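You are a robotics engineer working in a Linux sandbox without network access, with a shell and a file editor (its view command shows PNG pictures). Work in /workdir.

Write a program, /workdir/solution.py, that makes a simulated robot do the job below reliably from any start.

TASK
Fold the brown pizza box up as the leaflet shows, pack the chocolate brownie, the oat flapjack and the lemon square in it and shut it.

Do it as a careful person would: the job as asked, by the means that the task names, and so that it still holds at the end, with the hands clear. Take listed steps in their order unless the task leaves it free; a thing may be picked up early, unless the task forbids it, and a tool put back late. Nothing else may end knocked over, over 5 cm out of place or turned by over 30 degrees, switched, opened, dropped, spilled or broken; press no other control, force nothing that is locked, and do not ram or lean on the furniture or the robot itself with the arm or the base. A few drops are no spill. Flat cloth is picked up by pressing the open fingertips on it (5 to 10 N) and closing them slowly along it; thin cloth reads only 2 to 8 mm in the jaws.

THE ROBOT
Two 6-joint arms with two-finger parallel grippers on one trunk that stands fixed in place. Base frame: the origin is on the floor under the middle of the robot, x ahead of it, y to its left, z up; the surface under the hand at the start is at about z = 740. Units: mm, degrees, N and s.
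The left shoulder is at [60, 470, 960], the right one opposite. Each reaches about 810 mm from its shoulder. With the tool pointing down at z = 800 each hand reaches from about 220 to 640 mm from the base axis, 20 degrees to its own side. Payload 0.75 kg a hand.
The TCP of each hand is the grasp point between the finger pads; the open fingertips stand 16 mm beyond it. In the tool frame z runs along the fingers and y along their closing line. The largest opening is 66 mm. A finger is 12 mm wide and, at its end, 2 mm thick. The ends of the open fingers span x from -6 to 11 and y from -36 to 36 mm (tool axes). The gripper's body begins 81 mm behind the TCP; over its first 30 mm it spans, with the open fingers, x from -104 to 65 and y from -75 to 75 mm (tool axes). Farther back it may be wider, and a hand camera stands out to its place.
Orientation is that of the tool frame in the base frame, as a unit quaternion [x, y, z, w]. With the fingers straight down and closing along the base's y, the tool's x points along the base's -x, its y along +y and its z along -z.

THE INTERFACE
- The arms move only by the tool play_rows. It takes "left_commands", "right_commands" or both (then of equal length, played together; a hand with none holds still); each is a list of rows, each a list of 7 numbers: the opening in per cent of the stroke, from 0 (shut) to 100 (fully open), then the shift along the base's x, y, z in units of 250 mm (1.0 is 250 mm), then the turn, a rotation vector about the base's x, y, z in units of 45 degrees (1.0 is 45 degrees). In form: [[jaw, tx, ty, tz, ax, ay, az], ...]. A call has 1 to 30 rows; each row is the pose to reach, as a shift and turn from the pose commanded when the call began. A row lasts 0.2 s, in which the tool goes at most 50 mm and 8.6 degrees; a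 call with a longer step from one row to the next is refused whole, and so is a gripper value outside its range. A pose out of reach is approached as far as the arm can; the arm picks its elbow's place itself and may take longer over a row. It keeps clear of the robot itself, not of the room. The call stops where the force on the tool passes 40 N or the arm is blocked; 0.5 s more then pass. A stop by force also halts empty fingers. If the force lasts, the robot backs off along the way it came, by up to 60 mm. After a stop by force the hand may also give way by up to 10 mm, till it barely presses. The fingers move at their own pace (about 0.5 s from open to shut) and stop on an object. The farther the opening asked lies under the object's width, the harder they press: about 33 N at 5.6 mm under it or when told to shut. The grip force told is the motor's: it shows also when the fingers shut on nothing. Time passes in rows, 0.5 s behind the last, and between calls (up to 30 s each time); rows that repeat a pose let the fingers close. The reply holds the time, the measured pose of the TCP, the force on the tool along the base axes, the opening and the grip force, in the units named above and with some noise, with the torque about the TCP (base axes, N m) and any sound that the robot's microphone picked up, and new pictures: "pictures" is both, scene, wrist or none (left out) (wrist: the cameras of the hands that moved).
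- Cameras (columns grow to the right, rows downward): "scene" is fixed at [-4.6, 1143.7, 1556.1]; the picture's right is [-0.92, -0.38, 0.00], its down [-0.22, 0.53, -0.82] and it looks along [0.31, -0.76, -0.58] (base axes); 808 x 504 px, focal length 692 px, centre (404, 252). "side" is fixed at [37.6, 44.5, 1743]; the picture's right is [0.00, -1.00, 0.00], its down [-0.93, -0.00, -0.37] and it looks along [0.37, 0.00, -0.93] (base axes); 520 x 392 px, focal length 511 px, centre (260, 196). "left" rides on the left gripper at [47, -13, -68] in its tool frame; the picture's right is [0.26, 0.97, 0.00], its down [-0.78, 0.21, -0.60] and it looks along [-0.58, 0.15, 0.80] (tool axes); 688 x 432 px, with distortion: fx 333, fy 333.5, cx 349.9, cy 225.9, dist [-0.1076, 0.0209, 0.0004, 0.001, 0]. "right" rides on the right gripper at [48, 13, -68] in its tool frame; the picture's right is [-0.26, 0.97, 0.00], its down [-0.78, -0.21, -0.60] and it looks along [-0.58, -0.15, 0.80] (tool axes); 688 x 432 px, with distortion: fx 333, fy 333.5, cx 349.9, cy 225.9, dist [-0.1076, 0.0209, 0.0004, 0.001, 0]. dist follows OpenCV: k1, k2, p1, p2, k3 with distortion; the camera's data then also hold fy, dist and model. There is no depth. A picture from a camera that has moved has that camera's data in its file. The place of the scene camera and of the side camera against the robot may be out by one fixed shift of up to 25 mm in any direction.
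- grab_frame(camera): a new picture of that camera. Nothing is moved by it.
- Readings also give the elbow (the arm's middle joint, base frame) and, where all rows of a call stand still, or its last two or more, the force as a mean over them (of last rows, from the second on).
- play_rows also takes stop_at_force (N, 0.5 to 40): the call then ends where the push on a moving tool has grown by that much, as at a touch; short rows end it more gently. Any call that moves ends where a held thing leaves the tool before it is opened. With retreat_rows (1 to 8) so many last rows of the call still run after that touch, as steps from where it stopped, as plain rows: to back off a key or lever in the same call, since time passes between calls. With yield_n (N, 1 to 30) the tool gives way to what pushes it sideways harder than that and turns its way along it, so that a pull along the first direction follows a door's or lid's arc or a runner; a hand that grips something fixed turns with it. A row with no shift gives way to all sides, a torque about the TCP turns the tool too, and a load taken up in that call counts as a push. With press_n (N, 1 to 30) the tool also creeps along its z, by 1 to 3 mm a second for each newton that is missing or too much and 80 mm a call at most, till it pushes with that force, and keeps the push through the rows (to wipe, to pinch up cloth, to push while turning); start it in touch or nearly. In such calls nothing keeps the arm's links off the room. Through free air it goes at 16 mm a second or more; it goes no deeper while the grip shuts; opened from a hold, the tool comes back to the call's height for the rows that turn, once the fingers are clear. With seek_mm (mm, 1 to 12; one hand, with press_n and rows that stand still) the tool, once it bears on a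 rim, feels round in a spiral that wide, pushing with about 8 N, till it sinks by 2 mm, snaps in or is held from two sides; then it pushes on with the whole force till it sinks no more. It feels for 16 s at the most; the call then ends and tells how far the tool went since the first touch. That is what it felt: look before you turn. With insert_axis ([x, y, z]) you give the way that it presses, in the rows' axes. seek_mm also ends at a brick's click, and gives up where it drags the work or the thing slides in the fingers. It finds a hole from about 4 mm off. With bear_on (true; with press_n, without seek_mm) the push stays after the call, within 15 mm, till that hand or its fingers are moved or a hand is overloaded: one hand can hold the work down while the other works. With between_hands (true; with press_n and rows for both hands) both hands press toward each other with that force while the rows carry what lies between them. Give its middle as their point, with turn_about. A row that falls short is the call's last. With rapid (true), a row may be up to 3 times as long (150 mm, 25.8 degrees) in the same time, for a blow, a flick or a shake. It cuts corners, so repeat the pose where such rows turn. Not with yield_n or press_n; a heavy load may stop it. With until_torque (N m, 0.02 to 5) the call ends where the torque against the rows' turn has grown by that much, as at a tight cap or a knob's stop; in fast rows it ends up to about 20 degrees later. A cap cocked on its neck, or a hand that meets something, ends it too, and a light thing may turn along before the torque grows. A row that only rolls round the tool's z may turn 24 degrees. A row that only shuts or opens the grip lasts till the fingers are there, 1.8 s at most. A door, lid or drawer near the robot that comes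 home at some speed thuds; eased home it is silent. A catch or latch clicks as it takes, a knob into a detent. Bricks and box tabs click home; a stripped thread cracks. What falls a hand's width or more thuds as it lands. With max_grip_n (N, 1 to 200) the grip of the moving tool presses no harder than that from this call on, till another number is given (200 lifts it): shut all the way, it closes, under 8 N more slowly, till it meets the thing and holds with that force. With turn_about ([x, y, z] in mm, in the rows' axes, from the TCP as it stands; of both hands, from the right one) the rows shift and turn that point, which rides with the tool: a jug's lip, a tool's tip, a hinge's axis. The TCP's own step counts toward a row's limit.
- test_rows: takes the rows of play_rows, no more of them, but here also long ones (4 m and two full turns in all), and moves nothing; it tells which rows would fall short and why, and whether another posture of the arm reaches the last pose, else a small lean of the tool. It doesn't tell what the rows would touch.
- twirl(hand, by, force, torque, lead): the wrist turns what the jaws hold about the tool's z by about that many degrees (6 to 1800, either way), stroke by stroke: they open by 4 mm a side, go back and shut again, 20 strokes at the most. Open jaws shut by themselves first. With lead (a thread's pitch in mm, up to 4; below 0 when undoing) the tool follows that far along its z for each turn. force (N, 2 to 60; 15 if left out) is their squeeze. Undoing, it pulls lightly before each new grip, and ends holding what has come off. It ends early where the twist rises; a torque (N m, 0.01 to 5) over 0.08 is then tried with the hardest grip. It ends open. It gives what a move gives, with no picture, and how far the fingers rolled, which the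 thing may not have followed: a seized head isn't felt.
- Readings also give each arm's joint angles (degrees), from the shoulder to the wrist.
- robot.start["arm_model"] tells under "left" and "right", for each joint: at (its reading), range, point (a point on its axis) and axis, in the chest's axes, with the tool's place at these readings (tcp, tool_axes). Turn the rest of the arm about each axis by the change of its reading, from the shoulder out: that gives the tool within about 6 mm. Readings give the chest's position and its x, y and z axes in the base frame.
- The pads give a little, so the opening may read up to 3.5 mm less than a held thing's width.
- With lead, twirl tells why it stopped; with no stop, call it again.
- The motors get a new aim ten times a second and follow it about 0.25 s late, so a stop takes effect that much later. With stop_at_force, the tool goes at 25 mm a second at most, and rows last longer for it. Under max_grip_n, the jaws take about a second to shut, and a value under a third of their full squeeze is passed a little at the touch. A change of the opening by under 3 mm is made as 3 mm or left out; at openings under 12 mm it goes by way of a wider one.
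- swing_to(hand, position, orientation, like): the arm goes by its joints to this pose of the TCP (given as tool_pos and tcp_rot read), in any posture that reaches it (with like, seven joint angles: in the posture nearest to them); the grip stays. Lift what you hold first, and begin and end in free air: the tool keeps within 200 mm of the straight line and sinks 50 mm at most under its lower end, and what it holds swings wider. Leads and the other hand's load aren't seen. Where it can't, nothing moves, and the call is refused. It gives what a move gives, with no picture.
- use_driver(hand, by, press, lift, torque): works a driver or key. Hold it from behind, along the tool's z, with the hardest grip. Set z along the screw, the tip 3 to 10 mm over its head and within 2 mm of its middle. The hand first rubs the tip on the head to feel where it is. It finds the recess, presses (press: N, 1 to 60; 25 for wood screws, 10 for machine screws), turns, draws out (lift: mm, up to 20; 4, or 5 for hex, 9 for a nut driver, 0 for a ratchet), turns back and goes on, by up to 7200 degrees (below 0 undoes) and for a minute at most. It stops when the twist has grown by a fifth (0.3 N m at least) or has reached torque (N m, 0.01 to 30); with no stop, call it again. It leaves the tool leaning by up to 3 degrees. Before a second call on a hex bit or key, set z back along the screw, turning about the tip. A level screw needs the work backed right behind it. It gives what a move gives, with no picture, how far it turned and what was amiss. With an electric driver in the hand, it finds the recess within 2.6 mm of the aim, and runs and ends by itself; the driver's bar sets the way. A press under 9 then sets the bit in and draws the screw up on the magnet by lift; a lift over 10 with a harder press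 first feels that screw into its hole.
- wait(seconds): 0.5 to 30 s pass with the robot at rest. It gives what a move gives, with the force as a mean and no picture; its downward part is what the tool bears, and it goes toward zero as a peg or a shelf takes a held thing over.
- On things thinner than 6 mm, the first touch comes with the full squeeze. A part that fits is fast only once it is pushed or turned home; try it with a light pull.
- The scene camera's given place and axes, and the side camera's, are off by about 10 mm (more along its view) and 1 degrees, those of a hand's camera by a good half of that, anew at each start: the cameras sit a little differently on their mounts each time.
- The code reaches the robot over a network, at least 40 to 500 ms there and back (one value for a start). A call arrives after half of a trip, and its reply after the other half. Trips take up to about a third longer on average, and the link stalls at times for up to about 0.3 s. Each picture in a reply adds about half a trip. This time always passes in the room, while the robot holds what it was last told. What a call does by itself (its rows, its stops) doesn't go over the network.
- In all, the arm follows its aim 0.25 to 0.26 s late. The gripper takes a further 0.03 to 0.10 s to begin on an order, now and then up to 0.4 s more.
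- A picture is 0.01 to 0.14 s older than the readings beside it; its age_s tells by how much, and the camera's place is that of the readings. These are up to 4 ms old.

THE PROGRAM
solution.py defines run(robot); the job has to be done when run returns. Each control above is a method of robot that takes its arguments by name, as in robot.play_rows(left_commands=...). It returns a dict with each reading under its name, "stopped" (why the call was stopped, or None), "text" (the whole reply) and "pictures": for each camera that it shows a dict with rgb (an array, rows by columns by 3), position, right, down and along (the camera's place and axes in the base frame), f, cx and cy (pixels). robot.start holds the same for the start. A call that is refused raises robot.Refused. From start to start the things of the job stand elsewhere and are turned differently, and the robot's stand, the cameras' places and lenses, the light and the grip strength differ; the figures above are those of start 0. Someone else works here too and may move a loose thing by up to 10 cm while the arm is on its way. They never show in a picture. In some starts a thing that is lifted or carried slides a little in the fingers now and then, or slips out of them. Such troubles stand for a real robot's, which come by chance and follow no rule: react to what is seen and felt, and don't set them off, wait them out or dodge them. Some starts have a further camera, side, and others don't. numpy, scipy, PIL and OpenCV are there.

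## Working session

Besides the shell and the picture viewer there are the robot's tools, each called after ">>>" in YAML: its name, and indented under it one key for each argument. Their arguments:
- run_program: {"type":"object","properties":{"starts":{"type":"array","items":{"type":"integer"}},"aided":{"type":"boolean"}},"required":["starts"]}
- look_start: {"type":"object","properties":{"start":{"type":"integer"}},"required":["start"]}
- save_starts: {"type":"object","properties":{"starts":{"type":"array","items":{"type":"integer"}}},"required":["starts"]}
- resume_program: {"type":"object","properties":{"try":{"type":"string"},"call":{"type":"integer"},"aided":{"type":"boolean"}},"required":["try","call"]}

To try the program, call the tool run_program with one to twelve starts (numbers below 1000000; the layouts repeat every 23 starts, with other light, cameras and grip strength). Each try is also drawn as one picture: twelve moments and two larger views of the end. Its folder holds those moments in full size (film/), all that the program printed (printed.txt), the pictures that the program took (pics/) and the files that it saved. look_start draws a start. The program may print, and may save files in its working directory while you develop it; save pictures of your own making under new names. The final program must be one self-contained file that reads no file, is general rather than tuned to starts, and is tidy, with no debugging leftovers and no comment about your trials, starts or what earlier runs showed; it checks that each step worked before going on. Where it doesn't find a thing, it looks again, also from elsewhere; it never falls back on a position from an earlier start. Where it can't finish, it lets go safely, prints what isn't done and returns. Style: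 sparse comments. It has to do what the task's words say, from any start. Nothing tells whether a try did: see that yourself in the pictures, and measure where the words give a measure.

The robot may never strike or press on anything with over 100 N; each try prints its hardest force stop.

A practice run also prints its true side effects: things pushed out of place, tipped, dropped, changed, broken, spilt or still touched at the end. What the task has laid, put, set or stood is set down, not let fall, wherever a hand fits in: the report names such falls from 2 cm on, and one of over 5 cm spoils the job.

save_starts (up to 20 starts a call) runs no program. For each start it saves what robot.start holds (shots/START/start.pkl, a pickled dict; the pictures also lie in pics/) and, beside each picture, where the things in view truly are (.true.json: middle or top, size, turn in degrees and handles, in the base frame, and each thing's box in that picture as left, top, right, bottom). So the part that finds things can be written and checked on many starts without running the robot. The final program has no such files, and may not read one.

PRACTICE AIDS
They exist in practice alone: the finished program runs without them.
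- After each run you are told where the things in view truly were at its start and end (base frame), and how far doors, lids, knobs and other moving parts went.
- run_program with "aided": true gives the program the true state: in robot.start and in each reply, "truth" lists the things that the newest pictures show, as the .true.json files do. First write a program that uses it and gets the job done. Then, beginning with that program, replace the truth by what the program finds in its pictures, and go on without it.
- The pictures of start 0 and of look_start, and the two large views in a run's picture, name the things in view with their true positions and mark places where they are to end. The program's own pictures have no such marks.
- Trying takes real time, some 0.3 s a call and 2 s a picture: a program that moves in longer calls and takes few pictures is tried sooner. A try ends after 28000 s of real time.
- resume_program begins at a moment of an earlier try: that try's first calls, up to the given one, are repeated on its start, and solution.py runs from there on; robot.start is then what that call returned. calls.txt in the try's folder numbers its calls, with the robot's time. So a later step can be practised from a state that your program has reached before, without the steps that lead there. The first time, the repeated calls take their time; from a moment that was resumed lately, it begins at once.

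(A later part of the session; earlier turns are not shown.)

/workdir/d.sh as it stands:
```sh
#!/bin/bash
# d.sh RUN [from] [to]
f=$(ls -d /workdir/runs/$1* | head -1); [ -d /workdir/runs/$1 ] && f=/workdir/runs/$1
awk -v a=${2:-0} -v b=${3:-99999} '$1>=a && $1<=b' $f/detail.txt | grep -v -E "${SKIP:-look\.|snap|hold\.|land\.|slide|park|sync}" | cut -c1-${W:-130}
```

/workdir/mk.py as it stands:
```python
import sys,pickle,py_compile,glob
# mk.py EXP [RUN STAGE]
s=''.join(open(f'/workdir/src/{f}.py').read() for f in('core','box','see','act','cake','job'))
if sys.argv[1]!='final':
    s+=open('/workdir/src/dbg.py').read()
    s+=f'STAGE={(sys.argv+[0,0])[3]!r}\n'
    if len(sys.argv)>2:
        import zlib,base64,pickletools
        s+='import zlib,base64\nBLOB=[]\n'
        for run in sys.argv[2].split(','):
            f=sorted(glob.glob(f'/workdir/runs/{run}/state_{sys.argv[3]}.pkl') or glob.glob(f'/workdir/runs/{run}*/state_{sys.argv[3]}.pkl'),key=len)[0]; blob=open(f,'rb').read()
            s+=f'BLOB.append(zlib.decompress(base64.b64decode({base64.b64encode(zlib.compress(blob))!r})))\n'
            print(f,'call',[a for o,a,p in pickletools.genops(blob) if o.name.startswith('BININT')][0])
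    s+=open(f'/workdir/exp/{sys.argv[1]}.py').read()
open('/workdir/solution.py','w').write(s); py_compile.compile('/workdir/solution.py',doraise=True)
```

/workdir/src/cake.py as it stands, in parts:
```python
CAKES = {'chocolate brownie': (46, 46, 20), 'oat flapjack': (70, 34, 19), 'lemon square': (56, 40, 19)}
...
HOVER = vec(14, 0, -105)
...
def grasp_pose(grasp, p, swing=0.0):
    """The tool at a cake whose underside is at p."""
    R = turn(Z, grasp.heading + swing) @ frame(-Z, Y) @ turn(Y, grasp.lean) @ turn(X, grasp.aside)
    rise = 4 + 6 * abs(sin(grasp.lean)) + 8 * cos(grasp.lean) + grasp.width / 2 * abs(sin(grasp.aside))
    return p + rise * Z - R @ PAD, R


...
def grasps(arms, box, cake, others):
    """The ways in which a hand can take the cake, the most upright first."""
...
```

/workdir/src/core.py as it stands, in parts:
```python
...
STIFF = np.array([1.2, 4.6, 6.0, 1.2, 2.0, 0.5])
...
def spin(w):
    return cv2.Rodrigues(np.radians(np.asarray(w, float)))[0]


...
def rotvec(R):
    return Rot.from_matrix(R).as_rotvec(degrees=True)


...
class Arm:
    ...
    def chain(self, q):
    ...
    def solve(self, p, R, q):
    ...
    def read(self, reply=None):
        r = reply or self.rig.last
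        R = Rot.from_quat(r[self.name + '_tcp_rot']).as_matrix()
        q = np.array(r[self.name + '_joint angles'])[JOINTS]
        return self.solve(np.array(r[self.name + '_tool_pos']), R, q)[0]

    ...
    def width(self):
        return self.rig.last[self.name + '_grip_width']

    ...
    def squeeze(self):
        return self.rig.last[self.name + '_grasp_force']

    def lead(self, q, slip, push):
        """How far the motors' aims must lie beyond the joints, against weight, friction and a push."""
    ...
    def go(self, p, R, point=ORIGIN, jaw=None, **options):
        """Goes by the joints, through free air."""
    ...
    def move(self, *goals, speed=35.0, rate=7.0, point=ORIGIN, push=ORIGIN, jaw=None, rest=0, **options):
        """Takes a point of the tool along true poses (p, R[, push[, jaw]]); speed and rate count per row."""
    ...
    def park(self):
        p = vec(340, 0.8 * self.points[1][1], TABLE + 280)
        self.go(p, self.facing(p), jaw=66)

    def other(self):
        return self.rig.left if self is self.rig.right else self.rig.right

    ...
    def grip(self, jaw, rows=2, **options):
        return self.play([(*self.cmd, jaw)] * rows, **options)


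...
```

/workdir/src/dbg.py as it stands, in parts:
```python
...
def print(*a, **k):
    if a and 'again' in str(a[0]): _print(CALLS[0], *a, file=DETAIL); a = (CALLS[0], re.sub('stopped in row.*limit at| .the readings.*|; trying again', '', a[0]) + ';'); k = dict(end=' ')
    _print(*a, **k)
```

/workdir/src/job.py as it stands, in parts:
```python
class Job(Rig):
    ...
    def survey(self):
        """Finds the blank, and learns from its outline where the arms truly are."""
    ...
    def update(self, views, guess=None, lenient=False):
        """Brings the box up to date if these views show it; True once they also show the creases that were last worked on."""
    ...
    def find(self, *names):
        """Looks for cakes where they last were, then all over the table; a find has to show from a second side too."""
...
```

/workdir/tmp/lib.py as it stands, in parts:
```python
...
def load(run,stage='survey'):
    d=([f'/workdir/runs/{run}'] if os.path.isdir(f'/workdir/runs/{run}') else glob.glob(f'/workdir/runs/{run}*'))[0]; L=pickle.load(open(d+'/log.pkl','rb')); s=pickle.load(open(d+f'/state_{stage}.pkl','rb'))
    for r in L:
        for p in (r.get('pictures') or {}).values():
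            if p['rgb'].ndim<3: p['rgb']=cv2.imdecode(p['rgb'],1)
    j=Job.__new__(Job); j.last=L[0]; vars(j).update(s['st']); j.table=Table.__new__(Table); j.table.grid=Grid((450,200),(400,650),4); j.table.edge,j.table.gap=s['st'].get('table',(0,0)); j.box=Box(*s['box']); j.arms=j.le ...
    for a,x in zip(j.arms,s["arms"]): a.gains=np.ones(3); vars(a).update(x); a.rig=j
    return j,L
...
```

```bash
cd /workdir; cat tmp/lib.py; cat exp/w.py; cat > tmp/fr.py <<'E'
import sys,pickle,numpy as np
exec(open('/workdir/tmp/lib.py').read())
E
python3 - <<'E'
import pickle
L=pickle.load(open('/workdir/runs/106_start67/log.pkl','rb'))
for e in L:
    if e.get('n') in (117,118) : print({k:(v if k not in('pictures',) else None) for k,v in e.items()})
E
```

```text
import sys,pickle,time,glob,os; sys.path.insert(0,'/workdir/dev')
for f in('core','box','see','act','cake','job'):
    if os.path.exists(f'/workdir/src/{f}.py'): exec(compile(open(f'/workdir/src/{f}.py').read(),f,'exec'))
import util
np.set_printoptions(suppress=True,precision=2,linewidth=200)
def draw(view,box,reach=3):
    im=np.ascontiguousarray(view.rgb[...,::-1].astype(np.uint8)); e=view.edges(box,reach)
    for (u,v),f,s,fr in zip(view.project(e.points),e.found,e.shown,e.free):
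        cv2.circle(im,(int(u*8),int(v*8)),10,(0,255,0) if f and fr else (255,255,0) if f else (0,0,255) if s else (255,0,255),-1,cv2.LINE_AA,3)
    return im
def sheet(ims,cols=3,w=430,out='/workdir/tmp/m.png'):
    ims=[cv2.resize(i,(w,int(w*.63)),interpolation=cv2.INTER_AREA) for i in ims]; ims+=[ims[0]*0]*(-len(ims)%cols)
    cv2.imwrite(out,np.vstack([np.hstack(ims[i:i+cols]) for i in range(0,len(ims),cols)]))
class Fake: pass
def load(run,stage='survey'):
    d=([f'/workdir/runs/{run}'] if os.path.isdir(f'/workdir/runs/{run}') else glob.glob(f'/workdir/runs/{run}*'))[0]; L=pickle.load(open(d+'/log.pkl','rb')); s=pickle.load(open(d+f'/state_{stage}.pkl','rb'))
    for r in L:
        for p in (r.get('pictures') or {}).values():
            if p['rgb'].ndim<3: p['rgb']=cv2.imdecode(p['rgb'],1)
    j=Job.__new__(Job); j.last=L[0]; vars(j).update(s['st']); j.table=Table.__new__(Table); j.table.grid=Grid((450,200),(400,650),4); j.table.edge,j.table.gap=s['st'].get('table',(0,0)); j.box=Box(*s['box']); j.arms=j.left,j.right=Arm.__new__(Arm),Arm.__new__(Arm)
    for a,x in zip(j.arms,s["arms"]): a.gains=np.ones(3); vars(a).update(x); a.rig=j
    return j,L
LAY=[(359,222,-12),(517,308,-8),(450,213,-1),(434,145,12),(476,266,30),(446,151,-17),(495,248,20),(518,336,-17),(377,170,-36),(468,246,-13),(382,184,-19),(459,170,35),(505,173,-2),(450,52,17),(393,93,12),(392,124,0),(361,100,-25),(465,60,-6),(453,99,31),(477,100,9),(355,76,-19),(489,234,-3),(308,284,18)]
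EDGE=[206,318,270,273,314,308,298,218,209,279,193,266,209,310,257,254,234,266,321,308,199,260,154]
def fake(s):
    r=Fake(); r.start=pickle.load(open(f'/workdir/shots/{s}/start.pkl','rb')); return Job(r)
import json
def things(s):
    T={}
    for f in glob.glob(f'/workdir/shots/{s}/**/*.true.json',recursive=True):
        d=json.load(open(f)); d=d if isinstance(d,list) else d.get('things',d)
        for x in d: T[x['name']]=x
    return T
def world(s):
    j=fake(s); T=things(s)
    j.cakes={n:Cake(n,vec(*T[n]['centre'][:2],748),T[n]['yaw']) for n in CAKES}
    f=j.cakes['oat flapjack']; t=j.table=Table.__new__(Table); t.grid=g=Grid((450,200),(400,650),4); t.edge=EDGE[s]
    board=f.p+np.array([(a*55,b*125,0) for a in(-1,1) for b in(-1,1)])@turn(Z,f.yaw+4).T
    free=1-cv2.dilate(g.cover([board]),np.ones((3,3))); free[(g.points[...,0]>630)&(g.points[...,1]>20)&(g.points[...,1]<450)]=0
    t.gap=4*(cv2.distanceTransform(free,cv2.DIST_L2,5)-cv2.distanceTransform(1-free,cv2.DIST_L2,5))
    j.box=Box(*LAY[s]); return j
DONE={**dict.fromkeys(PANELS,90.0),'base':0,'left tab':0,'right tab':0,'back':41,'lid':0,'flap':55}
VERBOSE[0]=0
def roll(self, tilts, press, creep=0):
    p, w = self.foot(), self.arm.width()
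    for a in tilts:
        self.arm.move((p - creep * a / 40 * self.inward - self.tilt(a) @ self.heel(w - 5 * (a / 40) ** 2), self.tilt(a)), push=-press * Z)
        ww=self.arm.width(); detail('a',round(a),'in',self.box.local(self.arm.at(self.heel(ww))),'out',self.box.local(self.arm.at(self.heel(ww)*(1,-1,1))),f'w{ww:.1f} LW{TB.angle[self.name]:.1f} LID{TB.angle["lid"]:.1f} BW{TB.angle["back"]:.1f}')
        if ww<35: break
Crease.roll=roll
_firm=Crease.firm; ADD=[0]
Crease.firm=lambda s:_firm(s)+ADD[0]
@guard
def run(j):
    name='left wing'
    j.place((j.box.x,150,0), lambda box, spare: j.foldable(box, name, spare, 25))
    c=Crease(j.left,j.box,name); c.hover(); j.peek(j.left); say(c.along,c.lean,c.side,c.room)
    for add,grip in((0,14),(5,14),(9,14),(9,20)):
        ADD[0]=add; c.box=j.box; j.unsure={name:(0,84)}; detail('TRY',add,grip)
        c.stroke(0,grip,3,26); j.peek(j.left)
        if TB.angle[name]>6: break
{'stopped': None, 't': 256.0, 'left_tool_pos': [348.9, 335.8, 757.6], 'left_tcp_rot': [-0.693, 0.721, -0.007, 0.014], 'left_force': [-8.9, 4.6, 25.2], 'left_mean force': [-7.28, 3.66, 24.19], 'left_wrist_torque': [-0.1, -0.78, -0.06], 'left_grip_width': 56.0, 'left_grasp_force': 16.5, 'left_joint angles': [25.6, 21.4, 0.0, 128.8, -2.4, 28.5, 115.3], 'left_elbow': [209.1, 399.1, 1217.9], 'right_tool_pos': [340.3, -376.1, 1019.8], 'right_tcp_rot': [-0.161, 0.987, -0.002, 0.003], 'right_force': [0.0, -0.6, -0.2], 'right_mean force': [0.36, -0.1, -0.31], 'right_wrist_torque': [0.0, -0.01, -0.01], 'right_grip_width': 65.9, 'right_grasp_force': 0.0, 'right_joint angles': [18.7, -11.6, 0.0, 110.4, -0.3, 80.9, 0.2], 'right_elbow': [58.0, -470.9, 1266.2], "left joints allow a turn about the tool's z of": [290.0, -60.0], 'chest position': [-0.6, -0.2, 960.0], 'chest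 axes': [[1.0, 0.0, 0.0004], [0.0, 1.0, 0.0002], [-0.0004, -0.0002, 1.0]], 'n': 117, 'who': ['fold', 'stroke', 'grip'], 'pictures': None}
{'stopped': 'stopped in row 6 (left hand): the force on the tool passed its limit at 40 N (the readings are from after the stop); the commanded pose is now the measured one', 't': 257.8, 'left_tool_pos': [351.8, 335.5, 764.2], 'left_tcp_rot': [-0.686, 0.718, 0.09, -0.072], 'left_force': [2.1, -2.0, 4.4], 'left_wrist_torque': [-0.05, 0.1, 0.05], 'left_grip_width': 44.2, 'left_grasp_force': 3.6, 'left_joint angles': [22.7, 26.8, 0.0, 117.1, 4.5, 49.0, 106.7], 'left_elbow': [234.0, 397.0, 1200.8], 'right_tool_pos': [340.3, -376.1, 1019.9], 'right_tcp_rot': [-0.161, 0.987, -0.002, 0.003], 'right_force': [0.0, 0.7, -0.1], 'right_wrist_torque': [0.03, -0.04, 0.05], 'right_grip_width': 65.9, 'right_grasp_force': 0.1, 'right_joint angles': [18.7, -11.6, 0.0, 110.4, -0.3, 80.9, 0.2], 'right_elbow': [58.0, -470.9, 1266.2], "left joints allow a turn about the tool's z of": [280.0, -60.0], 'chest position': [-0.3, -0.1, 960.0], 'chest axes': [[1.0, 0.0, 0.0002], [0.0, 1.0, 0.0001], [-0.0002, -0.0001, 1.0]], 'stops so far': '1, the hardest at 40 N', 'stopped in row 6 (left hand)': 'the force on the tool passed its limit at 40 N (the readings are from after the stop); the commanded pose is now the measured one', 'n': 118, 'who': ['stroke', 'roll', 'move'], 'pictures': None}
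```

```bash
cd /workdir; cat > tmp/fr.py <<'E'
import sys,pickle,numpy as np
exec(open('/workdir/tmp/lib.py').read())
def felt(arm,q,slip,push):
    p,R,P,A=arm.chain(q)
    J=np.r_[np.cross(A,p-P).T/1000,A.T]
    tau=(arm.lead(q,slip,push)-arm.lead(q,0*slip,0*push))*STIFF
    return -np.linalg.solve(J.T,tau)[:3]
for run in sys.argv[1:]:
    d=f'/workdir/runs/{run}'; L=pickle.load(open(d+'/log.pkl','rb')); s=pickle.load(open(d+'/state_survey.pkl','rb'))
    a=Arm.__new__(Arm); vars(a).update(s['arms'][0])
    class R_: pass
    a.rig=R_()
    last=None; calls={e['n']:e for e in L if 'who' in e and 'follow' not in e}
    print(run)
    for n,e in calls.items():
        if e['who'][:2]==['stroke','roll'] and calls[n-1]['who'][-1]=='grip':
            f=[x for x in L if x.get('follow')=='left' and x['n']<n][-1]
            g=[x for x in L if x.get('follow')=='left' and x['n']==n]
            q0=f['q']; q1=g[0]['q'] if g else a.read(e)+a.offset
            p0,R0,_,_=a.chain(q0); p1,R1,_,_=a.chain(q1); w=rotvec(R1@R0.T)
            q,slip,out=q0,f['slip'],[]
            for t in np.linspace(0,1,7)[1:]:
                q2=a.solve(p0+(p1-p0)*t,spin(w*t)@R0,q)[0]; slip=np.clip(slip+(q2-q)/0.15,-1,1); q=q2
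                out.append(np.linalg.norm(felt(a,q,slip,f['push'])))
            pre=felt(a,q0,f['slip'],f['push']); rd=np.array(calls[n-1]['left_force'])
            print(n,f"press {-f['push'][2]:.0f} pred {np.linalg.norm(pre):.0f} read {np.linalg.norm(rd):.0f} g{calls[n-1]['left_grasp_force']:.0f} | tilt {np.linalg.norm(w):.0f}",np.int32(out),f"end {np.linalg.norm(e['left_force']):.0f}",'STOP' if e['stopped'] else '')
E
python3 tmp/fr.py 106_start67 106_start52 106_start51 105_start34 | cut -c1-100
```

```text
106_start67
89 press 18 pred 24 read 26 g14 | tilt 40 [27 28 28 29 30 31] end 3 
100 press 23 pred 29 read 27 g16 | tilt 40 [32 32 32 33 34 35] end 8 
110 press 18 pred 25 read 26 g8 | tilt 40 [27 27 28 29 30 31] end 25 
118 press 16 pred 26 read 27 g16 | tilt 15 [25 25 25 25 26 26] end 5 STOP
138 press 15 pred 25 read 25 g16 | tilt 16 [25 25 25 25 25 25] end 6 STOP
158 press 13 pred 24 read 24 g14 | tilt 16 [24 24 24 24 24 24] end 16 STOP
178 press 15 pred 25 read 26 g16 | tilt 42 [25 26 27 27 29 30] end 18 
231 press 25 pred 33 read 35 g14 | tilt 40 [30 29 27 27 26 25] end 12 
245 press 23 pred 31 read 32 g17 | tilt 40 [29 27 26 25 25 23] end 18 
257 press 12 pred 26 read 10 g13 | tilt 42 [23 21 20 19 19 17] end 24 
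391 press 25 pred 33 read 31 g14 | tilt 40 [31 29 28 27 26 24] end 9 
402 press 24 pred 32 read 30 g16 | tilt 40 [30 28 27 26 25 23] end 8 
412 press 24 pred 32 read 34 g8 | tilt 40 [30 28 27 26 25 23] end 16 
420 press 20 pred 28 read 27 g8 | tilt 32 [28 27 25 25 24 23] end 13 
429 press 14 pred 27 read 11 g8 | tilt 32 [25 23 22 21 21 20] end 12 
437 press 16 pred 22 read 15 g8 | tilt 32 [25 24 23 22 21 21] end 12 
446 press 13 pred 26 read 7 g6 | tilt 32 [24 22 21 21 20 19] end 9 
455 press 13 pred 25 read 9 g6 | tilt 32 [23 22 21 20 20 19] end 9 
464 press 13 pred 24 read 8 g8 | tilt 32 [22 21 20 20 19 19] end 9 
473 press 13 pred 24 read 9 g7 | tilt 32 [22 21 20 20 19 19] end 15 
648 press 17 pred 24 read 24 g13 | tilt 40 [26 26 26 27 28 29] end 9 
656 press 13 pred 23 read 20 g16 | tilt 42 [22 23 23 24 25 26] end 16 
668 press 14 pred 23 read 23 g15 | tilt 42 [23 24 24 25 26 27] end 18 
702 press 23 pred 31 read 31 g14 | tilt 40 [27 26 25 25 24 23] end 2 
714 press 15 pred 26 read 8 g5 | tilt 42 [23 21 20 20 19 18] end 23 
725 press 14 pred 25 read 11 g13 | tilt 42 [22 21 20 19 18 17] end 25 
764 press 17 pred 23 read 25 g14 | tilt 40 [27 28 28 28 29 29] end 15 
775 press 12 pred 19 read 24 g9 | tilt 31 [14 23 23 23 24 24] end 16 
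786 press 11 pred 18 read 20 g10 | tilt 17 [11 11 17 23 23 23] end 18 
797 press 11 pred 19 read 21 g7 | tilt 24 [16 23 23 23 23 23] end 6 
106_start52
77 press 15 pred 22 read 22 g13 | tilt 40 [27 28 29 29 31 32] end 9 
88 press 19 pred 25 read 26 g16 | tilt 40 [30 31 31 32 33 35] end 27 
97 press 14 pred 27 read 26 g16 | tilt 22 [26 27 27 27 28 28] end 8 STOP
117 press 13 pred 26 read 26 g14 | tilt 20 [26 26 26 27 27 27] end 6 STOP
137 press 15 pred 28 read 26 g17 | tilt 42 [28 28 29 30 32 34] end 20 
145 press 15 pred 28 read 16 g6 | tilt 42 [28 28 29 31 33 35] end 15 
175 press 23 pred 31 read 31 g12 | tilt 40 [29 27 26 25 25 24] end 7 
190 press 23 pred 31 read 31 g16 | tilt 40 [29 27 26 25 25 23] end 18 
202 press 12 pred 27 read 10 g10 | tilt 42 [24 22 20 20 19 18] end 19 
213 press 13 pred 27 read 12 g8 | tilt 42 [24 22 20 20 19 17] end 12 
291 press 24 pred 32 read 30 g13 | tilt 40 [30 29 27 27 26 24] end 5 
303 press 23 pred 31 read 30 g16 | tilt 40 [29 28 26 26 25 23] end 20 
312 press 18 pred 26 read 26 g9 | tilt 42 [26 24 23 22 21 19] end 16 
419 press 17 pred 24 read 20 g12 | tilt 40 [26 27 27 28 29 30] end 6 
478 press 19 pred 25 read 16 g13 | tilt 40 [28 28 28 29 30 31] end 6 
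512 press 22 pred 28 read 22 g16 | tilt 40 [31 31 32 32 33 34] end 12 
520 press 14 pred 24 read 20 g8 | tilt 42 [23 24 24 25 26 28] end 15 
561 press 21 pred 29 read 26 g13 | tilt 40 [24 23 23 22 22 20] end 1 
575 press 24 pred 32 read 30 g16 | tilt 40 [26 25 25 24 24 22] end 17 
586 press 14 pred 23 read 7 g4 | tilt 42 [21 19 19 18 17 23] end 20 
624 press 15 pred 22 read 20 g12 | tilt 40 [25 25 25 26 26 26] end 5 
635 press 12 pred 21 read 18 g10 | tilt 31 [17 22 23 23 23 23] end 12 
647 press 13 pred 21 read 21 g14 | tilt 31 [19 23 23 24 24 24] end 16 
659 press 12 pred 20 read 23 g14 | tilt 17 [14 14 21 23 23 23] end 15 
670 press 12 pred 20 read 25 g16 | tilt 24 [14 20 22 22 22 23] end 14 
681 press 14 pred 22 read 27 g17 | tilt 28 [18 24 24 24 24 24] end 15 
692 press 14 pred 22 read 24 g13 | tilt 35 [24 24 24 24 24 25] end 19 
106_start51
89 press 14 pred 21 read 22 g14 | tilt 40 [25 26 27 28 29 31] end 10 
97 press 12 pred 23 read 22 g9 | tilt 42 [23 24 25 26 28 30] end 21 
105 press 12 pred 23 read 25 g14 | tilt 42 [23 24 25 27 28 31] end 19 
145 press 22 pred 30 read 32 g14 | tilt 40 [28 27 25 24 24 22] end 3 
159 press 24 pred 32 read 34 g16 | tilt 26 [31 29 28 27 27 26] end 7 STOP
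178 press 14 pred 28 read 14 g9 | tilt 42 [24 22 21 20 20 18] end 9 
189 press 13 pred 26 read 5 g4 | tilt 42 [23 21 20 19 19 17] end 24 
272 press 21 pred 29 read 32 g14 | tilt 40 [27 26 25 24 23 21] end 7 
283 press 20 pred 29 read 31 g17 | tilt 40 [26 25 24 23 22 21] end 24 
291 press 14 pred 26 read 11 g8 | tilt 32 [24 23 22 21 20 20] end 11 
299 press 12 pred 25 read 11 g9 | tilt 32 [23 22 21 20 19 19] end 10 
443 press 13 pred 20 read 22 g14 | tilt 40 [23 23 24 25 26 27] end 9 
451 press 8 pred 20 read 23 g18 | tilt 42 [19 20 21 21 23 24] end 12 
459 press 11 pred 21 read 23 g17 | tilt 42 [21 22 22 23 24 26] end 15 
501 press 22 pred 30 read 30 g14 | tilt 40 [26 24 24 23 23 21] end 6 
512 press 13 pred 24 read 14 g9 | tilt 42 [22 20 19 18 18 16] end 5 
523 press 13 pred 23 read 7 g5 | tilt 42 [21 19 18 18 17 20] end 25 
534 press 13 pred 23 read 12 g15 | tilt 42 [21 19 18 18 17 23] end 29 
564 press 15 pred 22 read 22 g14 | tilt 40 [25 25 25 26 26 26] end 6 
578 press 19 pred 28 read 30 g16 | tilt 40 [29 29 29 30 30 31] end 23 
589 press 10 pred 14 read 21 g15 | tilt 31 [13 21 21 21 22 22] end 12 
600 press 8 pred 3 read 12 g15 | tilt 31 [ 9 19 20 20 20 20] end 18 
611 press 8 pred 3 read 11 g13 | tilt 17 [ 5  8 19 19 20 20] end 20 
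622 press 9 pred 10 read 17 g10 | tilt 24 [10 21 21 21 21 21] end 18 
633 press 10 pred 13 read 20 g13 | tilt 31 [13 21 21 21 22 22] end 16 
645 press 10 pred 13 read 19 g11 | tilt 28 [14 21 21 22 22 22] end 13 
656 press 9 pred 7 read 14 g16 | tilt 35 [17 20 20 21 21 21] end 20 
105_start34
69 press 18 pred 25 read 22 g13 | tilt 27 [31 31 31 32 32 32] end 3 STOP
90 press 18 pred 26 read 22 g13 | tilt 40 [32 32 32 33 34 35] end 23 
98 press 14 pred 21 read 24 g18 | tilt 42 [28 29 29 30 31 32] end 18 
139 press 26 pred 34 read 34 g13 | tilt 40 [31 30 28 27 27 26] end 8 
150 press 15 pred 29 read 12 g7 | tilt 42 [26 23 22 21 20 19] end 12 
162 press 13 pred 27 read 11 g13 | tilt 42 [24 22 20 20 19 17] end 23 
244 press 25 pred 33 read 33 g13 | tilt 40 [30 29 28 27 26 24] end 11 
255 press 24 pred 32 read 32 g17 | tilt 40 [30 28 27 26 25 23] end 22 
264 press 18 pred 26 read 26 g9 | tilt 32 [27 25 24 23 23 22] end 13 
276 press 13 pred 26 read 8 g11 | tilt 32 [24 23 22 21 20 20] end 12 
285 press 14 pred 26 read 11 g6 | tilt 32 [24 23 22 21 20 20] end 11 
294 press 12 pred 25 read 6 g4 | tilt 32 [23 22 21 20 20 19] end 10 
303 press 14 pred 25 read 12 g8 | tilt 32 [24 22 21 21 20 19] end 11 
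447 press 18 pred 25 read 21 g13 | tilt 40 [27 27 27 28 29 29] end 8 
455 press 13 pred 23 read 21 g16 | tilt 42 [22 23 23 24 25 25] end 14 
463 press 10 pred 21 read 21 g14 | tilt 42 [20 21 21 22 23 24] end 19 
493 press 23 pred 32 read 30 g13 | tilt 40 [26 25 24 24 24 22] end 8 
505 press 13 pred 23 read 9 g4 | tilt 42 [21 20 19 18 17 18] end 18 
541 press 22 pred 30 read 28 g12 | tilt 40 [27 32 32 32 32 33] end 6 
555 press 22 pred 31 read 28 g17 | tilt 40 [23 32 32 33 33 33] end 7 
568 press 23 pred 31 read 28 g11 | tilt 40 [19 32 32 33 33 33] end 6 
582 press 24 pred 33 read 29 g22 | tilt 40 [20 34 34 34 35 35] end 6 
596 press 16 pred 25 read 20 g13 | tilt 36 [20 26 27 27 27 27] end 11 
607 press 16 pred 25 read 27 g11 | tilt 42 [11 26 26 26 27 27] end 12 
618 press 14 pred 23 read 20 g13 | tilt 17 [10  7 10 20 24 24] end 19 
630 press 12 pred 19 read 21 g13 | tilt 24 [ 9 14 23 23 23 23] end 16 
642 press 14 pred 22 read 20 g13 | tilt 28 [15 24 24 24 24 25] end 16 
653 press 14 pred 23 read 25 g16 | tilt 35 [18 25 25 25 25 26] end 17 
```

```bash
cd /workdir; SKIP='snap|hold\.|park|sync|gaze|slide\.(move|go)|hover|leave|peek.go|spot|see' W=150 ./d.sh 106_start49 690 850 | grep -E "carry" | head -60; cat runs/106_start49/*.txt | grep -i -E "slip|slid" | head
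```

```text
690 carry.carry.move r[-19 -35  71] F[ -7 -13   1] w43/2 brow[-20 -33  80]12t1
691 carry.carry.move r[-20 -36  16] F[1 1 3] w43/2 brow[-20 -33  25]12t1
692 carry.carry.move r[-20 -36   4] F[2 2 4] w43/2 brow[-21 -34  13]12
693 carry.carry.grip r[-20 -37   4] F[0 1 2] w58/0
694 carry.carry.move r[-20 -37  33] F[ 2  3 -6] w58/0
695 carry.carry.move r[-20 -36 107] F[ 2  3 -5] w58/0
710 carry oat flapjack [ 456.3 -186.8  748. ] right 10 0 [-33.1  38.1] -77
712 carry.carry.go r[  88 -237  118] F[-9 -6 -1] w66/0
713 carry.carry.move r[  88 -237  118] F[-9 -4  0] w66/0
715 carry.carry.move r[  88 -236   43] F[1 1 4] w54/0
716 carry.carry.move r[  83 -236   12] F[1 1 3] w54/0
717 carry.carry.grip r[  81 -235    9] F[1 0 4] w29/5 flap[ 452 -190  757]-27
718 carry.carry.move r[  83 -235   45] F[ 1  2 -6] w29/5 flap[ 455 -190  793]-27
719 carry.carry.move r[-34  39  72] F[ -8 -16   0] w29/5 flap[-35  37  81]-104t1
720 carry.carry.move r[-34  38  16] F[-3 -6  2] w29/4 flap[-35  36  25]-104t1
721 carry.carry.move r[-35  38   4] F[-2 -5  4] w29/5 flap[-36  36  13]-104t1
722 carry.carry.grip r[-34  38   3] F[4 9 1] w46/0 T 365,47,0 brow[-20 -34  13]12 flap[-35  36  12]-105
723 carry.carry.move r[-34  39  34] F[ 3  8 -5] w46/0
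724 carry.carry.move r[-36  31 108] F[ 1  4 -4] w46/0
739 carry lemon square [ 488.1 -113.5  748. ] right -20 0 [37.6 23.5] 93
741 carry.carry.go r[  78 -145  106] F[-6 -8  2] w66/0
742 carry.carry.move r[  79 -145  106] F[-6 -8  0] w66/0
744 carry.carry.move r[ 116 -158   40] F[-7 -7  2] w60/0
745 carry.carry.move r[ 124 -162   13] F[-6 -6  3] w60/0
746 carry.carry.grip r[ 126 -162   13] F[-5 -6  3] w39/2
747 carry.carry.move r[ 124 -163   59] F[2 2 0] w16/0 squa[ 485 -115  757]-20
747 STOP carry.carry.move r[ 124 -163   59] F[2 2 0] w16/0 stopped in row 5 (right hand): the held thing left the tool; the commanded pose is now the
748 carry.move.restore l[-33 329 263] F[ 2  0 -1] w66/0
783 carry lemon square [ 487.9 -113.1  748. ] right -15 0 [37.6  4.5] 92
785 carry.carry.go r[  86 -148  110] F[-7 -9  2] w66/0
786 carry.carry.move r[  86 -147  110] F[-6 -7  1] w66/0
788 carry.carry.move r[ 117 -158   42] F[-2 -2  2] w60/0
789 carry.carry.move r[ 123 -162   13] F[-7 -6  2] w60/0
790 carry.carry.grip r[ 125 -161   13] F[-4 -4  3] w39/2 squa[ 486 -114  757]-20
791 carry.carry.move r[ 123 -161   59] F[4 3 0] w13/0 squa[ 483 -115  757]-20
791 STOP carry.carry.move r[ 123 -161   59] F[4 3 0] w13/0 stopped in row 5 (right hand): the held thing left the tool; the commanded pose is now the
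792 carry.move.restore l[-34 329 263] F[-1  0 -5] w66/0
827 carry lemon square [ 485.8 -113.4  748. ] right -15 0 [37.6  4.5] 92
829 carry.carry.go r[  82 -147  110] F[-6 -8  1] w66/0
830 carry.carry.move r[  83 -147  110] F[-6 -7  2] w66/0
832 carry.carry.move r[ 115 -160   41] F[-7 -7  2] w59/0
833 carry.carry.move r[ 122 -162   13] F[-7 -7  2] w59/0
834 carry.carry.grip r[ 124 -162   12] F[-1 -2  3] w38/2 squa[ 484 -114  757]-20
835 carry.carry.move r[ 120 -163   56] F[ 2  2 -6] w38/2 squa[ 481 -115  801]-20t1
836 carry.carry.move r[37  5 72] F[ -9 -14   0] w38/2 squa[36  3 78]71
837 carry.carry.move r[37  6 17] F[ 0 -1  3] w38/2 squa[36  3 23]72
838 carry.carry.move r[37  6  7] F[1 0 4] w38/2 squa[36  4 12]72
839 carry.carry.grip r[37  5  4] F[ 6  8 -2] w52/0
840 carry.carry.move r[37  7 34] F[ 2  3 -6] w52/0
841 carry.carry.move r[ 34  -7 108] F[ 8 13 -3] w52/0
118 place.slide.go l[-92   0  89] F[-3  6  1] w44/0
119 place.slide.move l[-93   0  12] F[ 1 -1  2] w44/0
120 place.slide.move l[-83   1  12] F[-3  6  2] w2/33 T 427,147,10 LS=89
121 place.slide.move l[-66  93  12] F[ 5 -7 -2] w2/20 T 428,225,-1
122 place.slide.move l[-74  97  11] F[ 5 -5 -4] w40/0 LS=86
123 place.slide.move l[-74  97 112] F[ 1  0 -6] w40/0
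322 place.slide.go l[-93   1  88] F[ 5 -5 -3] w44/0
323 place.slide.move l[-92   2  14] F[ 1 -1  3] w44/0
324 place.slide.move l[-84   2  13] F[-2  0  4] w2/33 LS=90 FW=-0
325 place.slide.move l[-89 -47  13] F[-5  5  2] w2/20 T 399,200,0
```

```bash
cd /workdir; for r in runs/10[3-6]_*; do grep -A1 -E "carry.carry.grip.* w[2-4][0-9]/[1-9]" $r/detail.txt | grep -oE " w[0-9]+/[0-9]+" | tr -d '\n'; echo " $r"; done | grep w | cut -c1-120; grep -n "call" runs/106_start49/printed.txt | head -3; cat runs/106_start49/printed.txt | head -5
```

```text
 w40/4 w40/4 runs/105_start23
 w45/2 w45/2 w31/3 w31/3 w38/2 w38/2 runs/105_start34
 w41/4 w41/4 w30/4 w30/4 w38/2 w38/2 runs/105_start37
 w42/3 w42/3 w30/5 w30/5 w38/2 w38/2 runs/105_start38
 w41/4 w41/3 w32/2 w32/2 w34/4 w34/5 runs/105_start39
 w41/3 w41/3 w29/5 w29/4 w36/4 w36/4 runs/105_start40
 w39/4 w39/4 w28/4 w28/5 w35/4 w35/5 runs/105_start41
 w43/2 w43/2 w30/5 w30/4 w38/2 w38/2 runs/105_start42
 w41/3 w41/3 w32/2 w30/3 w35/4 w35/3 runs/106_start46
 w43/2 w43/2 w30/4 w30/5 w36/5 w36/5 runs/106_start47
 w42/4 w42/4 w29/4 w29/4 w38/1 w38/2 runs/106_start48
 w43/2 w43/1 w29/5 w29/5 w39/2 w16/0 w39/2 w13/0 w38/2 w38/2 runs/106_start49
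 w41/4 w41/5 w32/2 w32/2 w36/5 w36/5 runs/106_start50
 w42/3 w42/3 w32/2 w32/2 w38/2 w38/2 runs/106_start51
 w43/5 w43/4 w30/4 w30/5 w37/5 w37/5 runs/106_start52
 w42/4 w42/4 w29/4 w29/5 w38/2 w38/2 runs/106_start67
68 survey; 206 sides; 250 ears; 350 front_wall; 362 wall_top; 416 double_wall; 467 the left hand was stopped:  40 N; 612 lid_edges; 657 back_wall; 748 the right hand was stopped: stopped in row 5 (right hand): the held thing left the tool; the commanded pose is now the measured one; 792 the right hand was stopped: stopped in row 5 (right hand): the held thing left the tool; the commanded pose is now the measured one; 851 pack; 895 shut; 
```

```bash
cd /workdir; cat > exp/c.py <<'E'
VERBOSE[0]=0
@guard
def run(j):
    j.survey(); j.find(*CAKES)
    for name in ('lemon square','oat flapjack'):
        cake=j.cakes[name]; g=grasps(j.arms,j.box,cake,[c for c in j.cakes.values() if c.name!=name])
        if not g: continue
        g=g[0]; arm=g.arm; arm.other().park(); p,R=grasp_pose(g,cake.p); jaw=min(66,g.width+20)
        arm.go(p+R@HOVER,R,jaw=66); arm.move((p-30*R[:,2],R),speed=20,jaw=jaw,rest=1); arm.move((p,R),speed=6,rest=1)
        out=[]
        for k,seq in enumerate([(2.5,3.5),(2.5,3.5),(2.5,4),(2.5,4),(3,),(3,),(3.5,),(3.5,)]):
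            s=''
            for i,f in enumerate(seq):
                arm.grip(0,rows=4 if i else 14,max_grip_n=f); s+=f' {f}:{arm.width():.1f}/{arm.squeeze():.1f}'
            out.append(s); arm.grip(jaw-k%3*1.3,rows=4)
        print(name[:4],'|'.join(out))
        arm.move((p-60*R[:,2],R),speed=20); arm.park()
E
python3 mk.py c
```

```text
(no output)
```

>>> run_program:
  starts: [49,34,39]
  aided: true

```text
start 49: the program ran to its end; ended at 375 s after 129 calls; force stops 0; side effects: none; picture: runs/107_start49/film.png
truly, at the start (base frame, mm): brown pizza box middle [434.0, 145.0, 741.0], turned 12.0 degrees; chocolate brownie middle [422.0, -262.0, 758.0], turned -17.0 degrees; brown pizza box inside top [433.0, 146.0, 743.0], turned 12.0 degrees; oat flapjack middle [454.0, -188.0, 757.0], turned -27.0 degrees; lemon square middle [486.0, -115.0, 757.0], turned -20.0 degrees; white serving board middle [454.0, -188.0, 744.0], turned -23.0 degrees; brown pizza box left front ear middle [351.0, 10.0, 741.0], turned to -0.0 degrees (shut 90.0, open 0.0); brown pizza box left side middle [328.0, 123.0, 741.0], turned to 0.0 degrees (shut 90.0, open 0.0); brown pizza box front wall middle [456.0, 34.0, 741.0], turned to -0.0 degrees (shut 90.0, open 0.0); brown pizza box wall top middle [462.0, 7.0, 741.0], turned to -0.0 degrees (shut 90.0, open 0.0); brown pizza box inner wall middle [467.0, -20.0, 741.0], turned to 0.0 degrees (shut 90.0, open 0.0); brown pizza box left back ear middle [305.0, 233.0, 741.0], turned to 0.0 degrees (shut 90.0, open 0.0); brown pizza box back wall middle [411.0, 256.0, 741.0], turned to -0.0 degrees (shut 90.0, open 0.0); brown pizza box right front ear middle [563.0, 54.0, 741.0], turned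 to -0.0 degrees (shut 90.0, open 0.0); brown pizza box right side middle [540.0, 166.0, 741.0], turned to 0.0 degrees (shut 90.0, open 0.0); brown pizza box right back ear middle [517.0, 277.0, 741.0], turned to 0.0 degrees (shut 90.0, open 0.0)
truly, at the end (base frame, mm): brown pizza box middle [434.0, 147.0, 741.0], turned 12.0 degrees; chocolate brownie middle [426.0, -254.0, 758.0], turned -18.0 degrees; brown pizza box inside top [434.0, 149.0, 743.0], turned 12.0 degrees; oat flapjack middle [452.0, -191.0, 765.0], turned -27.0 degrees; lemon square middle [486.0, -117.0, 757.0], turned -20.0 degrees; brown pizza box lid middle [389.0, 364.0, 741.0], turned to 0.0 degrees (shut 90.0, open 0.0); brown pizza box left lid wing middle [292.0, 347.0, 741.0], turned to 0.0 degrees (shut 90.0, open 0.0); brown pizza box lid flap middle [367.0, 465.0, 741.0], turned to -0.0 degrees (shut 90.0, open 0.0); brown pizza box back wall middle [411.0, 258.0, 741.0], turned to -0.0 degrees (shut 90.0, open 0.0); brown pizza box left back ear middle [305.0, 235.0, 741.0], turned to -0.0 degrees (shut 90.0, open 0.0); brown pizza box right lid wing middle [484.0, 387.0, 741.0], turned to 0.0 degrees (shut 90.0, open 0.0); brown pizza box right back ear middle [517.0, 280.0, 741.0], turned to 0.0 degrees (shut 90.0, open 0.0); white serving board middle [460.0, -178.0, 744.0], turned -24.0 degrees; brown pizza box left side middle [328.0, 125.0, 741.0], turned to -0.0 degrees (shut 90.0, open 0.0); brown pizza box right side middle [540.0, 169.0, 741.0], turned to -0.0 degrees (shut 90.0, open 0.0)
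truly, parts that move: brown pizza box left front ear turns from 90 (shut) to 0 (open) degrees: -0 at the start, -0 to -0 on the way, 0 at the end; brown pizza box left side turns from 90 (shut) to 0 (open) degrees: 0 at the start, 0 to 0 on the way, -0 at the end; brown pizza box front wall turns from 90 (shut) to 0 (open) degrees: -0 at the start, -0 to -0 on the way, 0 at the end; brown pizza box wall top turns from 90 (shut) to 0 (open) degrees: -0 at the start, -0 to -0 on the way, 0 at the end; brown pizza box inner wall turns from 90 (shut) to 0 (open) degrees: 0 at the start, 0 to 0 on the way, 0 at the end; brown pizza box left back ear turns from 90 (shut) to 0 (open) degrees: 0 at the start, 0 to 0 on the way, -0 at the end; brown pizza box back wall turns from 90 (shut) to 0 (open) degrees: -0 at the start, -0 to -0 on the way, -0 at the end; brown pizza box right front ear turns from 90 (shut) to 0 (open) degrees: -0 at the start, -0 to -0 on the way, 0 at the end
lemo  2.5:34.6/4.1 3.5:34.6/4.2| 2.5:36.0/3.3 3.5:36.0/3.1| 2.5:35.8/3.7 4:35.8/3.6| 2.5:37.1/2.1 4:36.8/2.6| 3:37.2/1.7| 3:36.3/3.0| 3.5:34.4/5.6| 3.5:34.6/4.5
oat   2.5:17.5/1.6 3.5:17.5/2.1| 2.5:17.4/2.5 3.5:17.4/2.6| 2.5:16.9/3.6 4:16.9/4.2| 2.5:16.2/4.7 4:16.2/4.1| 3:16.5/4.8| 3:16.9/3.2| 3.5:16.8/3.1| 3.5:16.4/4.4

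start 34: the program ran to its end; ended at 376 s after 129 calls; force stops 0; side effects: none; picture: runs/107_start34/film.png
truly, at the start (base frame, mm): brown pizza box middle [459.0, 170.0, 741.0], turned 35.0 degrees; chocolate brownie middle [592.0, -168.0, 758.0], turned 67.0 degrees; brown pizza box inside top [458.0, 171.0, 743.0], turned 35.0 degrees; oat flapjack middle [522.0, -129.0, 757.0], turned 57.0 degrees; lemon square middle [452.0, -91.0, 757.0], turned 64.0 degrees; brown pizza box left back ear middle [306.0, 200.0, 741.0], turned to 0.0 degrees (shut 90.0, open 0.0); brown pizza box left side middle [371.0, 108.0, 741.0], turned to 0.0 degrees (shut 90.0, open 0.0); brown pizza box back wall middle [394.0, 263.0, 741.0], turned to -0.0 degrees (shut 90.0, open 0.0); brown pizza box left lid wing middle [250.0, 297.0, 741.0], turned to 0.0 degrees (shut 90.0, open 0.0); brown pizza box left front ear middle [437.0, 14.0, 741.0], turned to -0.0 degrees (shut 90.0, open 0.0); brown pizza box lid middle [332.0, 351.0, 741.0], turned to 0.0 degrees (shut 90.0, open 0.0); brown pizza box front wall middle [525.0, 77.0, 741.0], turned to -0.0 degrees (shut 90.0, open 0.0); brown pizza box wall top middle [540.0, 55.0, 741.0], turned to -0.0 degrees (shut 90.0, open 0.0); brown pizza box right back ear middle [483.0, 324.0, 741.0], turned to 0.0 degrees (shut 90.0, open 0.0); brown pizza box right side middle [548.0, 232.0, 741.0], turned to 0.0 degrees (shut 90.0, open 0.0); brown pizza box inner wall middle [556.0, 33.0, 741.0], turned to 0.0 degrees (shut 90.0, open 0.0)
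truly, at the end (base frame, mm): brown pizza box middle [459.0, 170.0, 741.0], turned 35.0 degrees; chocolate brownie middle [592.0, -168.0, 758.0], turned 67.0 degrees; brown pizza box inside top [458.0, 171.0, 743.0], turned 35.0 degrees; oat flapjack middle [522.0, -130.0, 757.0], turned 57.0 degrees; lemon square middle [451.0, -90.0, 757.0], turned 64.0 degrees; brown pizza box lid middle [332.0, 351.0, 741.0], turned to 0.0 degrees (shut 90.0, open 0.0); brown pizza box right lid wing middle [410.0, 410.0, 741.0], turned to 0.0 degrees (shut 90.0, open 0.0); brown pizza box lid flap middle [273.0, 436.0, 741.0], turned to 0.0 degrees (shut 90.0, open 0.0); brown pizza box left lid wing middle [250.0, 297.0, 741.0], turned to 0.0 degrees (shut 90.0, open 0.0); brown pizza box back wall middle [394.0, 263.0, 741.0], turned to -0.0 degrees (shut 90.0, open 0.0); brown pizza box right back ear middle [483.0, 324.0, 741.0], turned to 0.0 degrees (shut 90.0, open 0.0); brown pizza box left back ear middle [306.0, 200.0, 741.0], turned to 0.0 degrees (shut 90.0, open 0.0); brown pizza box right side middle [548.0, 232.0, 741.0], turned to 0.0 degrees (shut 90.0, open 0.0); brown pizza box left side middle [371.0, 108.0, 741.0], turned to 0.0 degrees (shut 90.0, open 0.0); white serving board middle [522.0, -129.0, 744.0], turned 61.0 degrees; brown pizza box front wall middle [525.0, 77.0, 741.0], turned to -0.0 degrees (shut 90.0, open 0.0)
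truly, parts that move: brown pizza box left back ear turns from 90 (shut) to 0 (open) degrees: 0 at the start, 0 to 0 on the way, 0 at the end; brown pizza box left side turns from 90 (shut) to 0 (open) degrees: 0 at the start, 0 to 0 on the way, 0 at the end; brown pizza box back wall turns from 90 (shut) to 0 (open) degrees: -0 at the start, -0 to -0 on the way, -0 at the end; brown pizza box left lid wing turns from 90 (shut) to 0 (open) degrees: 0 at the start, 0 to 0 on the way, 0 at the end; brown pizza box left front ear turns from 90 (shut) to 0 (open) degrees: -0 at the start, -0 to -0 on the way, -0 at the end; brown pizza box lid turns from 90 (shut) to 0 (open) degrees: 0 at the start, 0 to 0 on the way, 0 at the end; brown pizza box front wall turns from 90 (shut) to 0 (open) degrees: -0 at the start, -0 to -0 on the way, -0 at the end; brown pizza box wall top turns from 90 (shut) to 0 (open) degrees: -0 at the start, -0 to -0 on the way, -0 at the end
lemo  2.5:38.9/2.2 3.5:38.9/1.9| 2.5:37.9/2.1 3.5:36.5/3.3| 2.5:38.2/1.7 4:36.5/3.1| 2.5:37.7/2.0 4:37.0/2.9| 3:37.7/1.6| 3:37.9/1.6| 3.5:37.9/2.5| 3.5:37.7/1.9
oat   2.5:31.9/2.7 3.5:31.7/2.7| 2.5:31.2/2.6 3.5:31.2/2.8| 2.5:30.7/3.5 4:30.7/3.5| 2.5:31.7/2.0 4:30.2/4.2| 3:31.7/1.9| 3:31.7/1.9| 3.5:30.0/4.1| 3.5:31.2/2.2

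start 39: the program ran to its end; ended at 363 s after 136 calls; force stops 0; side effects: none; picture: runs/107_start39/film.png
truly, at the start (base frame, mm): brown pizza box middle [361.0, 101.0, 741.0], turned -25.0 degrees; chocolate brownie middle [535.0, -275.0, 758.0], turned -6.0 degrees; brown pizza box inside top [362.0, 102.0, 743.0], turned -25.0 degrees; oat flapjack middle [551.0, -197.0, 757.0], turned -16.0 degrees; lemon square middle [568.0, -118.0, 757.0], turned -9.0 degrees; brown pizza box front wall middle [313.0, -2.0, 741.0], turned to -0.0 degrees (shut 90.0, open 0.0); brown pizza box wall top middle [301.0, -27.0, 741.0], turned to -0.0 degrees (shut 90.0, open 0.0); brown pizza box right side middle [459.0, 55.0, 741.0], turned to 0.0 degrees (shut 90.0, open 0.0); brown pizza box right front ear middle [410.0, -49.0, 741.0], turned to -0.0 degrees (shut 90.0, open 0.0); brown pizza box inner wall middle [290.0, -51.0, 741.0], turned to 0.0 degrees (shut 90.0, open 0.0); brown pizza box left side middle [263.0, 147.0, 741.0], turned to 0.0 degrees (shut 90.0, open 0.0); brown pizza box left front ear middle [214.0, 43.0, 741.0], turned to -0.0 degrees (shut 90.0, open 0.0); brown pizza box back wall middle [409.0, 203.0, 741.0], turned to -0.0 degrees (shut 90.0, open 0.0); brown pizza box right back ear middle [507.0, 157.0, 741.0], turned to 0.0 degrees (shut 90.0, open 0.0); brown pizza box left back ear middle [311.0, 249.0, 741.0], turned to 0.0 degrees (shut 90.0, open 0.0); white serving board middle [551.0, -197.0, 744.0], turned -12.0 degrees
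truly, at the end (base frame, mm): brown pizza box middle [361.0, 101.0, 741.0], turned -25.0 degrees; chocolate brownie middle [535.0, -275.0, 758.0], turned -6.0 degrees; brown pizza box inside top [362.0, 102.0, 743.0], turned -25.0 degrees; oat flapjack middle [551.0, -198.0, 757.0], turned -17.0 degrees; lemon square middle [567.0, -120.0, 757.0], turned -9.0 degrees; brown pizza box left lid wing middle [368.0, 345.0, 741.0], turned to 0.0 degrees (shut 90.0, open 0.0); brown pizza box left back ear middle [311.0, 249.0, 741.0], turned to 0.0 degrees (shut 90.0, open 0.0); brown pizza box lid middle [455.0, 301.0, 741.0], turned to 0.0 degrees (shut 90.0, open 0.0); brown pizza box lid flap middle [499.0, 394.0, 741.0], turned to 0.0 degrees (shut 90.0, open 0.0); brown pizza box back wall middle [409.0, 203.0, 741.0], turned to -0.0 degrees (shut 90.0, open 0.0); brown pizza box right lid wing middle [545.0, 262.0, 741.0], turned to 0.0 degrees (shut 90.0, open 0.0); brown pizza box left side middle [263.0, 147.0, 741.0], turned to 0.0 degrees (shut 90.0, open 0.0); brown pizza box right back ear middle [507.0, 157.0, 741.0], turned to 0.0 degrees (shut 90.0, open 0.0); white serving board middle [552.0, -196.0, 744.0], turned -12.0 degrees; brown pizza box inner wall middle [290.0, -51.0, 741.0], turned to 0.0 degrees (shut 90.0, open 0.0); brown pizza box right front ear middle [410.0, -49.0, 741.0], turned to -0.0 degrees (shut 90.0, open 0.0)
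truly, parts that move: brown pizza box front wall turns from 90 (shut) to 0 (open) degrees: -0 at the start, -0 to -0 on the way, -0 at the end; brown pizza box wall top turns from 90 (shut) to 0 (open) degrees: -0 at the start, -0 to -0 on the way, -0 at the end; brown pizza box right side turns from 90 (shut) to 0 (open) degrees: 0 at the start, 0 to 0 on the way, 0 at the end; brown pizza box right front ear turns from 90 (shut) to 0 (open) degrees: -0 at the start, -0 to -0 on the way, -0 at the end; brown pizza box inner wall turns from 90 (shut) to 0 (open) degrees: 0 at the start, 0 to 0 on the way, 0 at the end; brown pizza box left side turns from 90 (shut) to 0 (open) degrees: 0 at the start, 0 to 0 on the way, 0 at the end; brown pizza box left front ear turns from 90 (shut) to 0 (open) degrees: -0 at the start, -0 to -0 on the way, -0 at the end; brown pizza box back wall turns from 90 (shut) to 0 (open) degrees: -0 at the start, -0 to -0 on the way, -0 at the end
lemo  2.5:35.2/3.0 3.5:35.2/3.3| 2.5:37.2/1.6 3.5:34.5/4.1| 2.5:37.2/1.4 4:35.2/3.8| 2.5:35.2/2.7 4:35.2/2.2| 3:35.5/3.2| 3:37.5/2.4| 3.5:34.0/5.0| 3.5:35.2/3.4
oat   2.5:29.5/3.1 3.5:29.5/3.4| 2.5:29.8/3.0 3.5:29.8/3.0| 2.5:31.5/1.9 4:28.5/4.7| 2.5:31.2/1.5 4:30.5/2.4| 3:31.5/1.6| 3:28.5/4.1| 3.5:28.5/3.9| 3.5:28.0/5.3
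```

```bash
cd /workdir; SKIP='XXX' W=150 ./d.sh 107_start49 68 112 | grep -v "grip r" | cut -c1-150
```

```text
68 survey.park.go r[-204 -491  263] F[7 1 2] w66/0
68 cal [15, 14] 1.0 [-0.4 -0.  -0.3  1.1  0.6  1.   1.2  0.9 -1.4] [-0.1 -0.2  0.2  1.1 -1.6 -2.5 -1.2 -0.9  0. ]
68 cal [15, 15] 1.0 [-0.5 -0.  -0.3  1.1  0.6  1.   1.1  0.8 -1.4] [-0.1 -0.2  0.2  1.1 -1.6 -2.5 -1.1 -0.8 -0.1]
69 find.park.go l[-50 245 264] F[ 1  0 -1] w66/0
70 find.gaze.go r[-130 -347  196] F[-6 -3  0] w66/0
71 spot chocolate brownie 170 err [3.3 1.6] z8 -0.3 1.00
71 spot oat flapjack 170 err [3.1 1.2] z8 -0.7 1.00
71 spot lemon square 170 err [3.5 2.2] z8 -0.5 1.00
72 find.gaze.go r[-135 -416  151] F[1 0 4] w66/0
73 spot chocolate brownie 12 err [3.2 1.7] z8 -0.4 1.00
74 find.gaze.go r[ -89 -354  152] F[-8 -3  0] w66/0
75 spot oat flapjack 12 err [2.4 1.4] z8 -0.5 1.00
76 find.gaze.go r[ -39 -292  151] F[-9 -4 -2] w66/0
77 spot lemon square 12 err [2.1 1.9] z8 -0.2 1.00
78 park.go l[-51 245 264] F[1 0 0] w66/0
79 go r[  10 -274  116] F[-12  -7   0] w66/0
80 move r[  -3 -267   41] F[2 1 3] w60/0
81 move r[  -2 -267   10] F[1 1 3] w60/0
102 move r[  -3 -267   68] F[ 2  1 -6] w59/0
103 park.go r[-203 -493  263] F[7 1 1] w66/0
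104 park.go l[-51 245 265] F[0 0 0] w66/0
105 go r[ -36 -341  115] F[-7 -3  1] w66/0
106 move r[ -48 -332   41] F[1 1 4] w53/0
107 move r[ -48 -329   12] F[1 1 2] w53/0 flap[ 460 -176  767]-27t76
```

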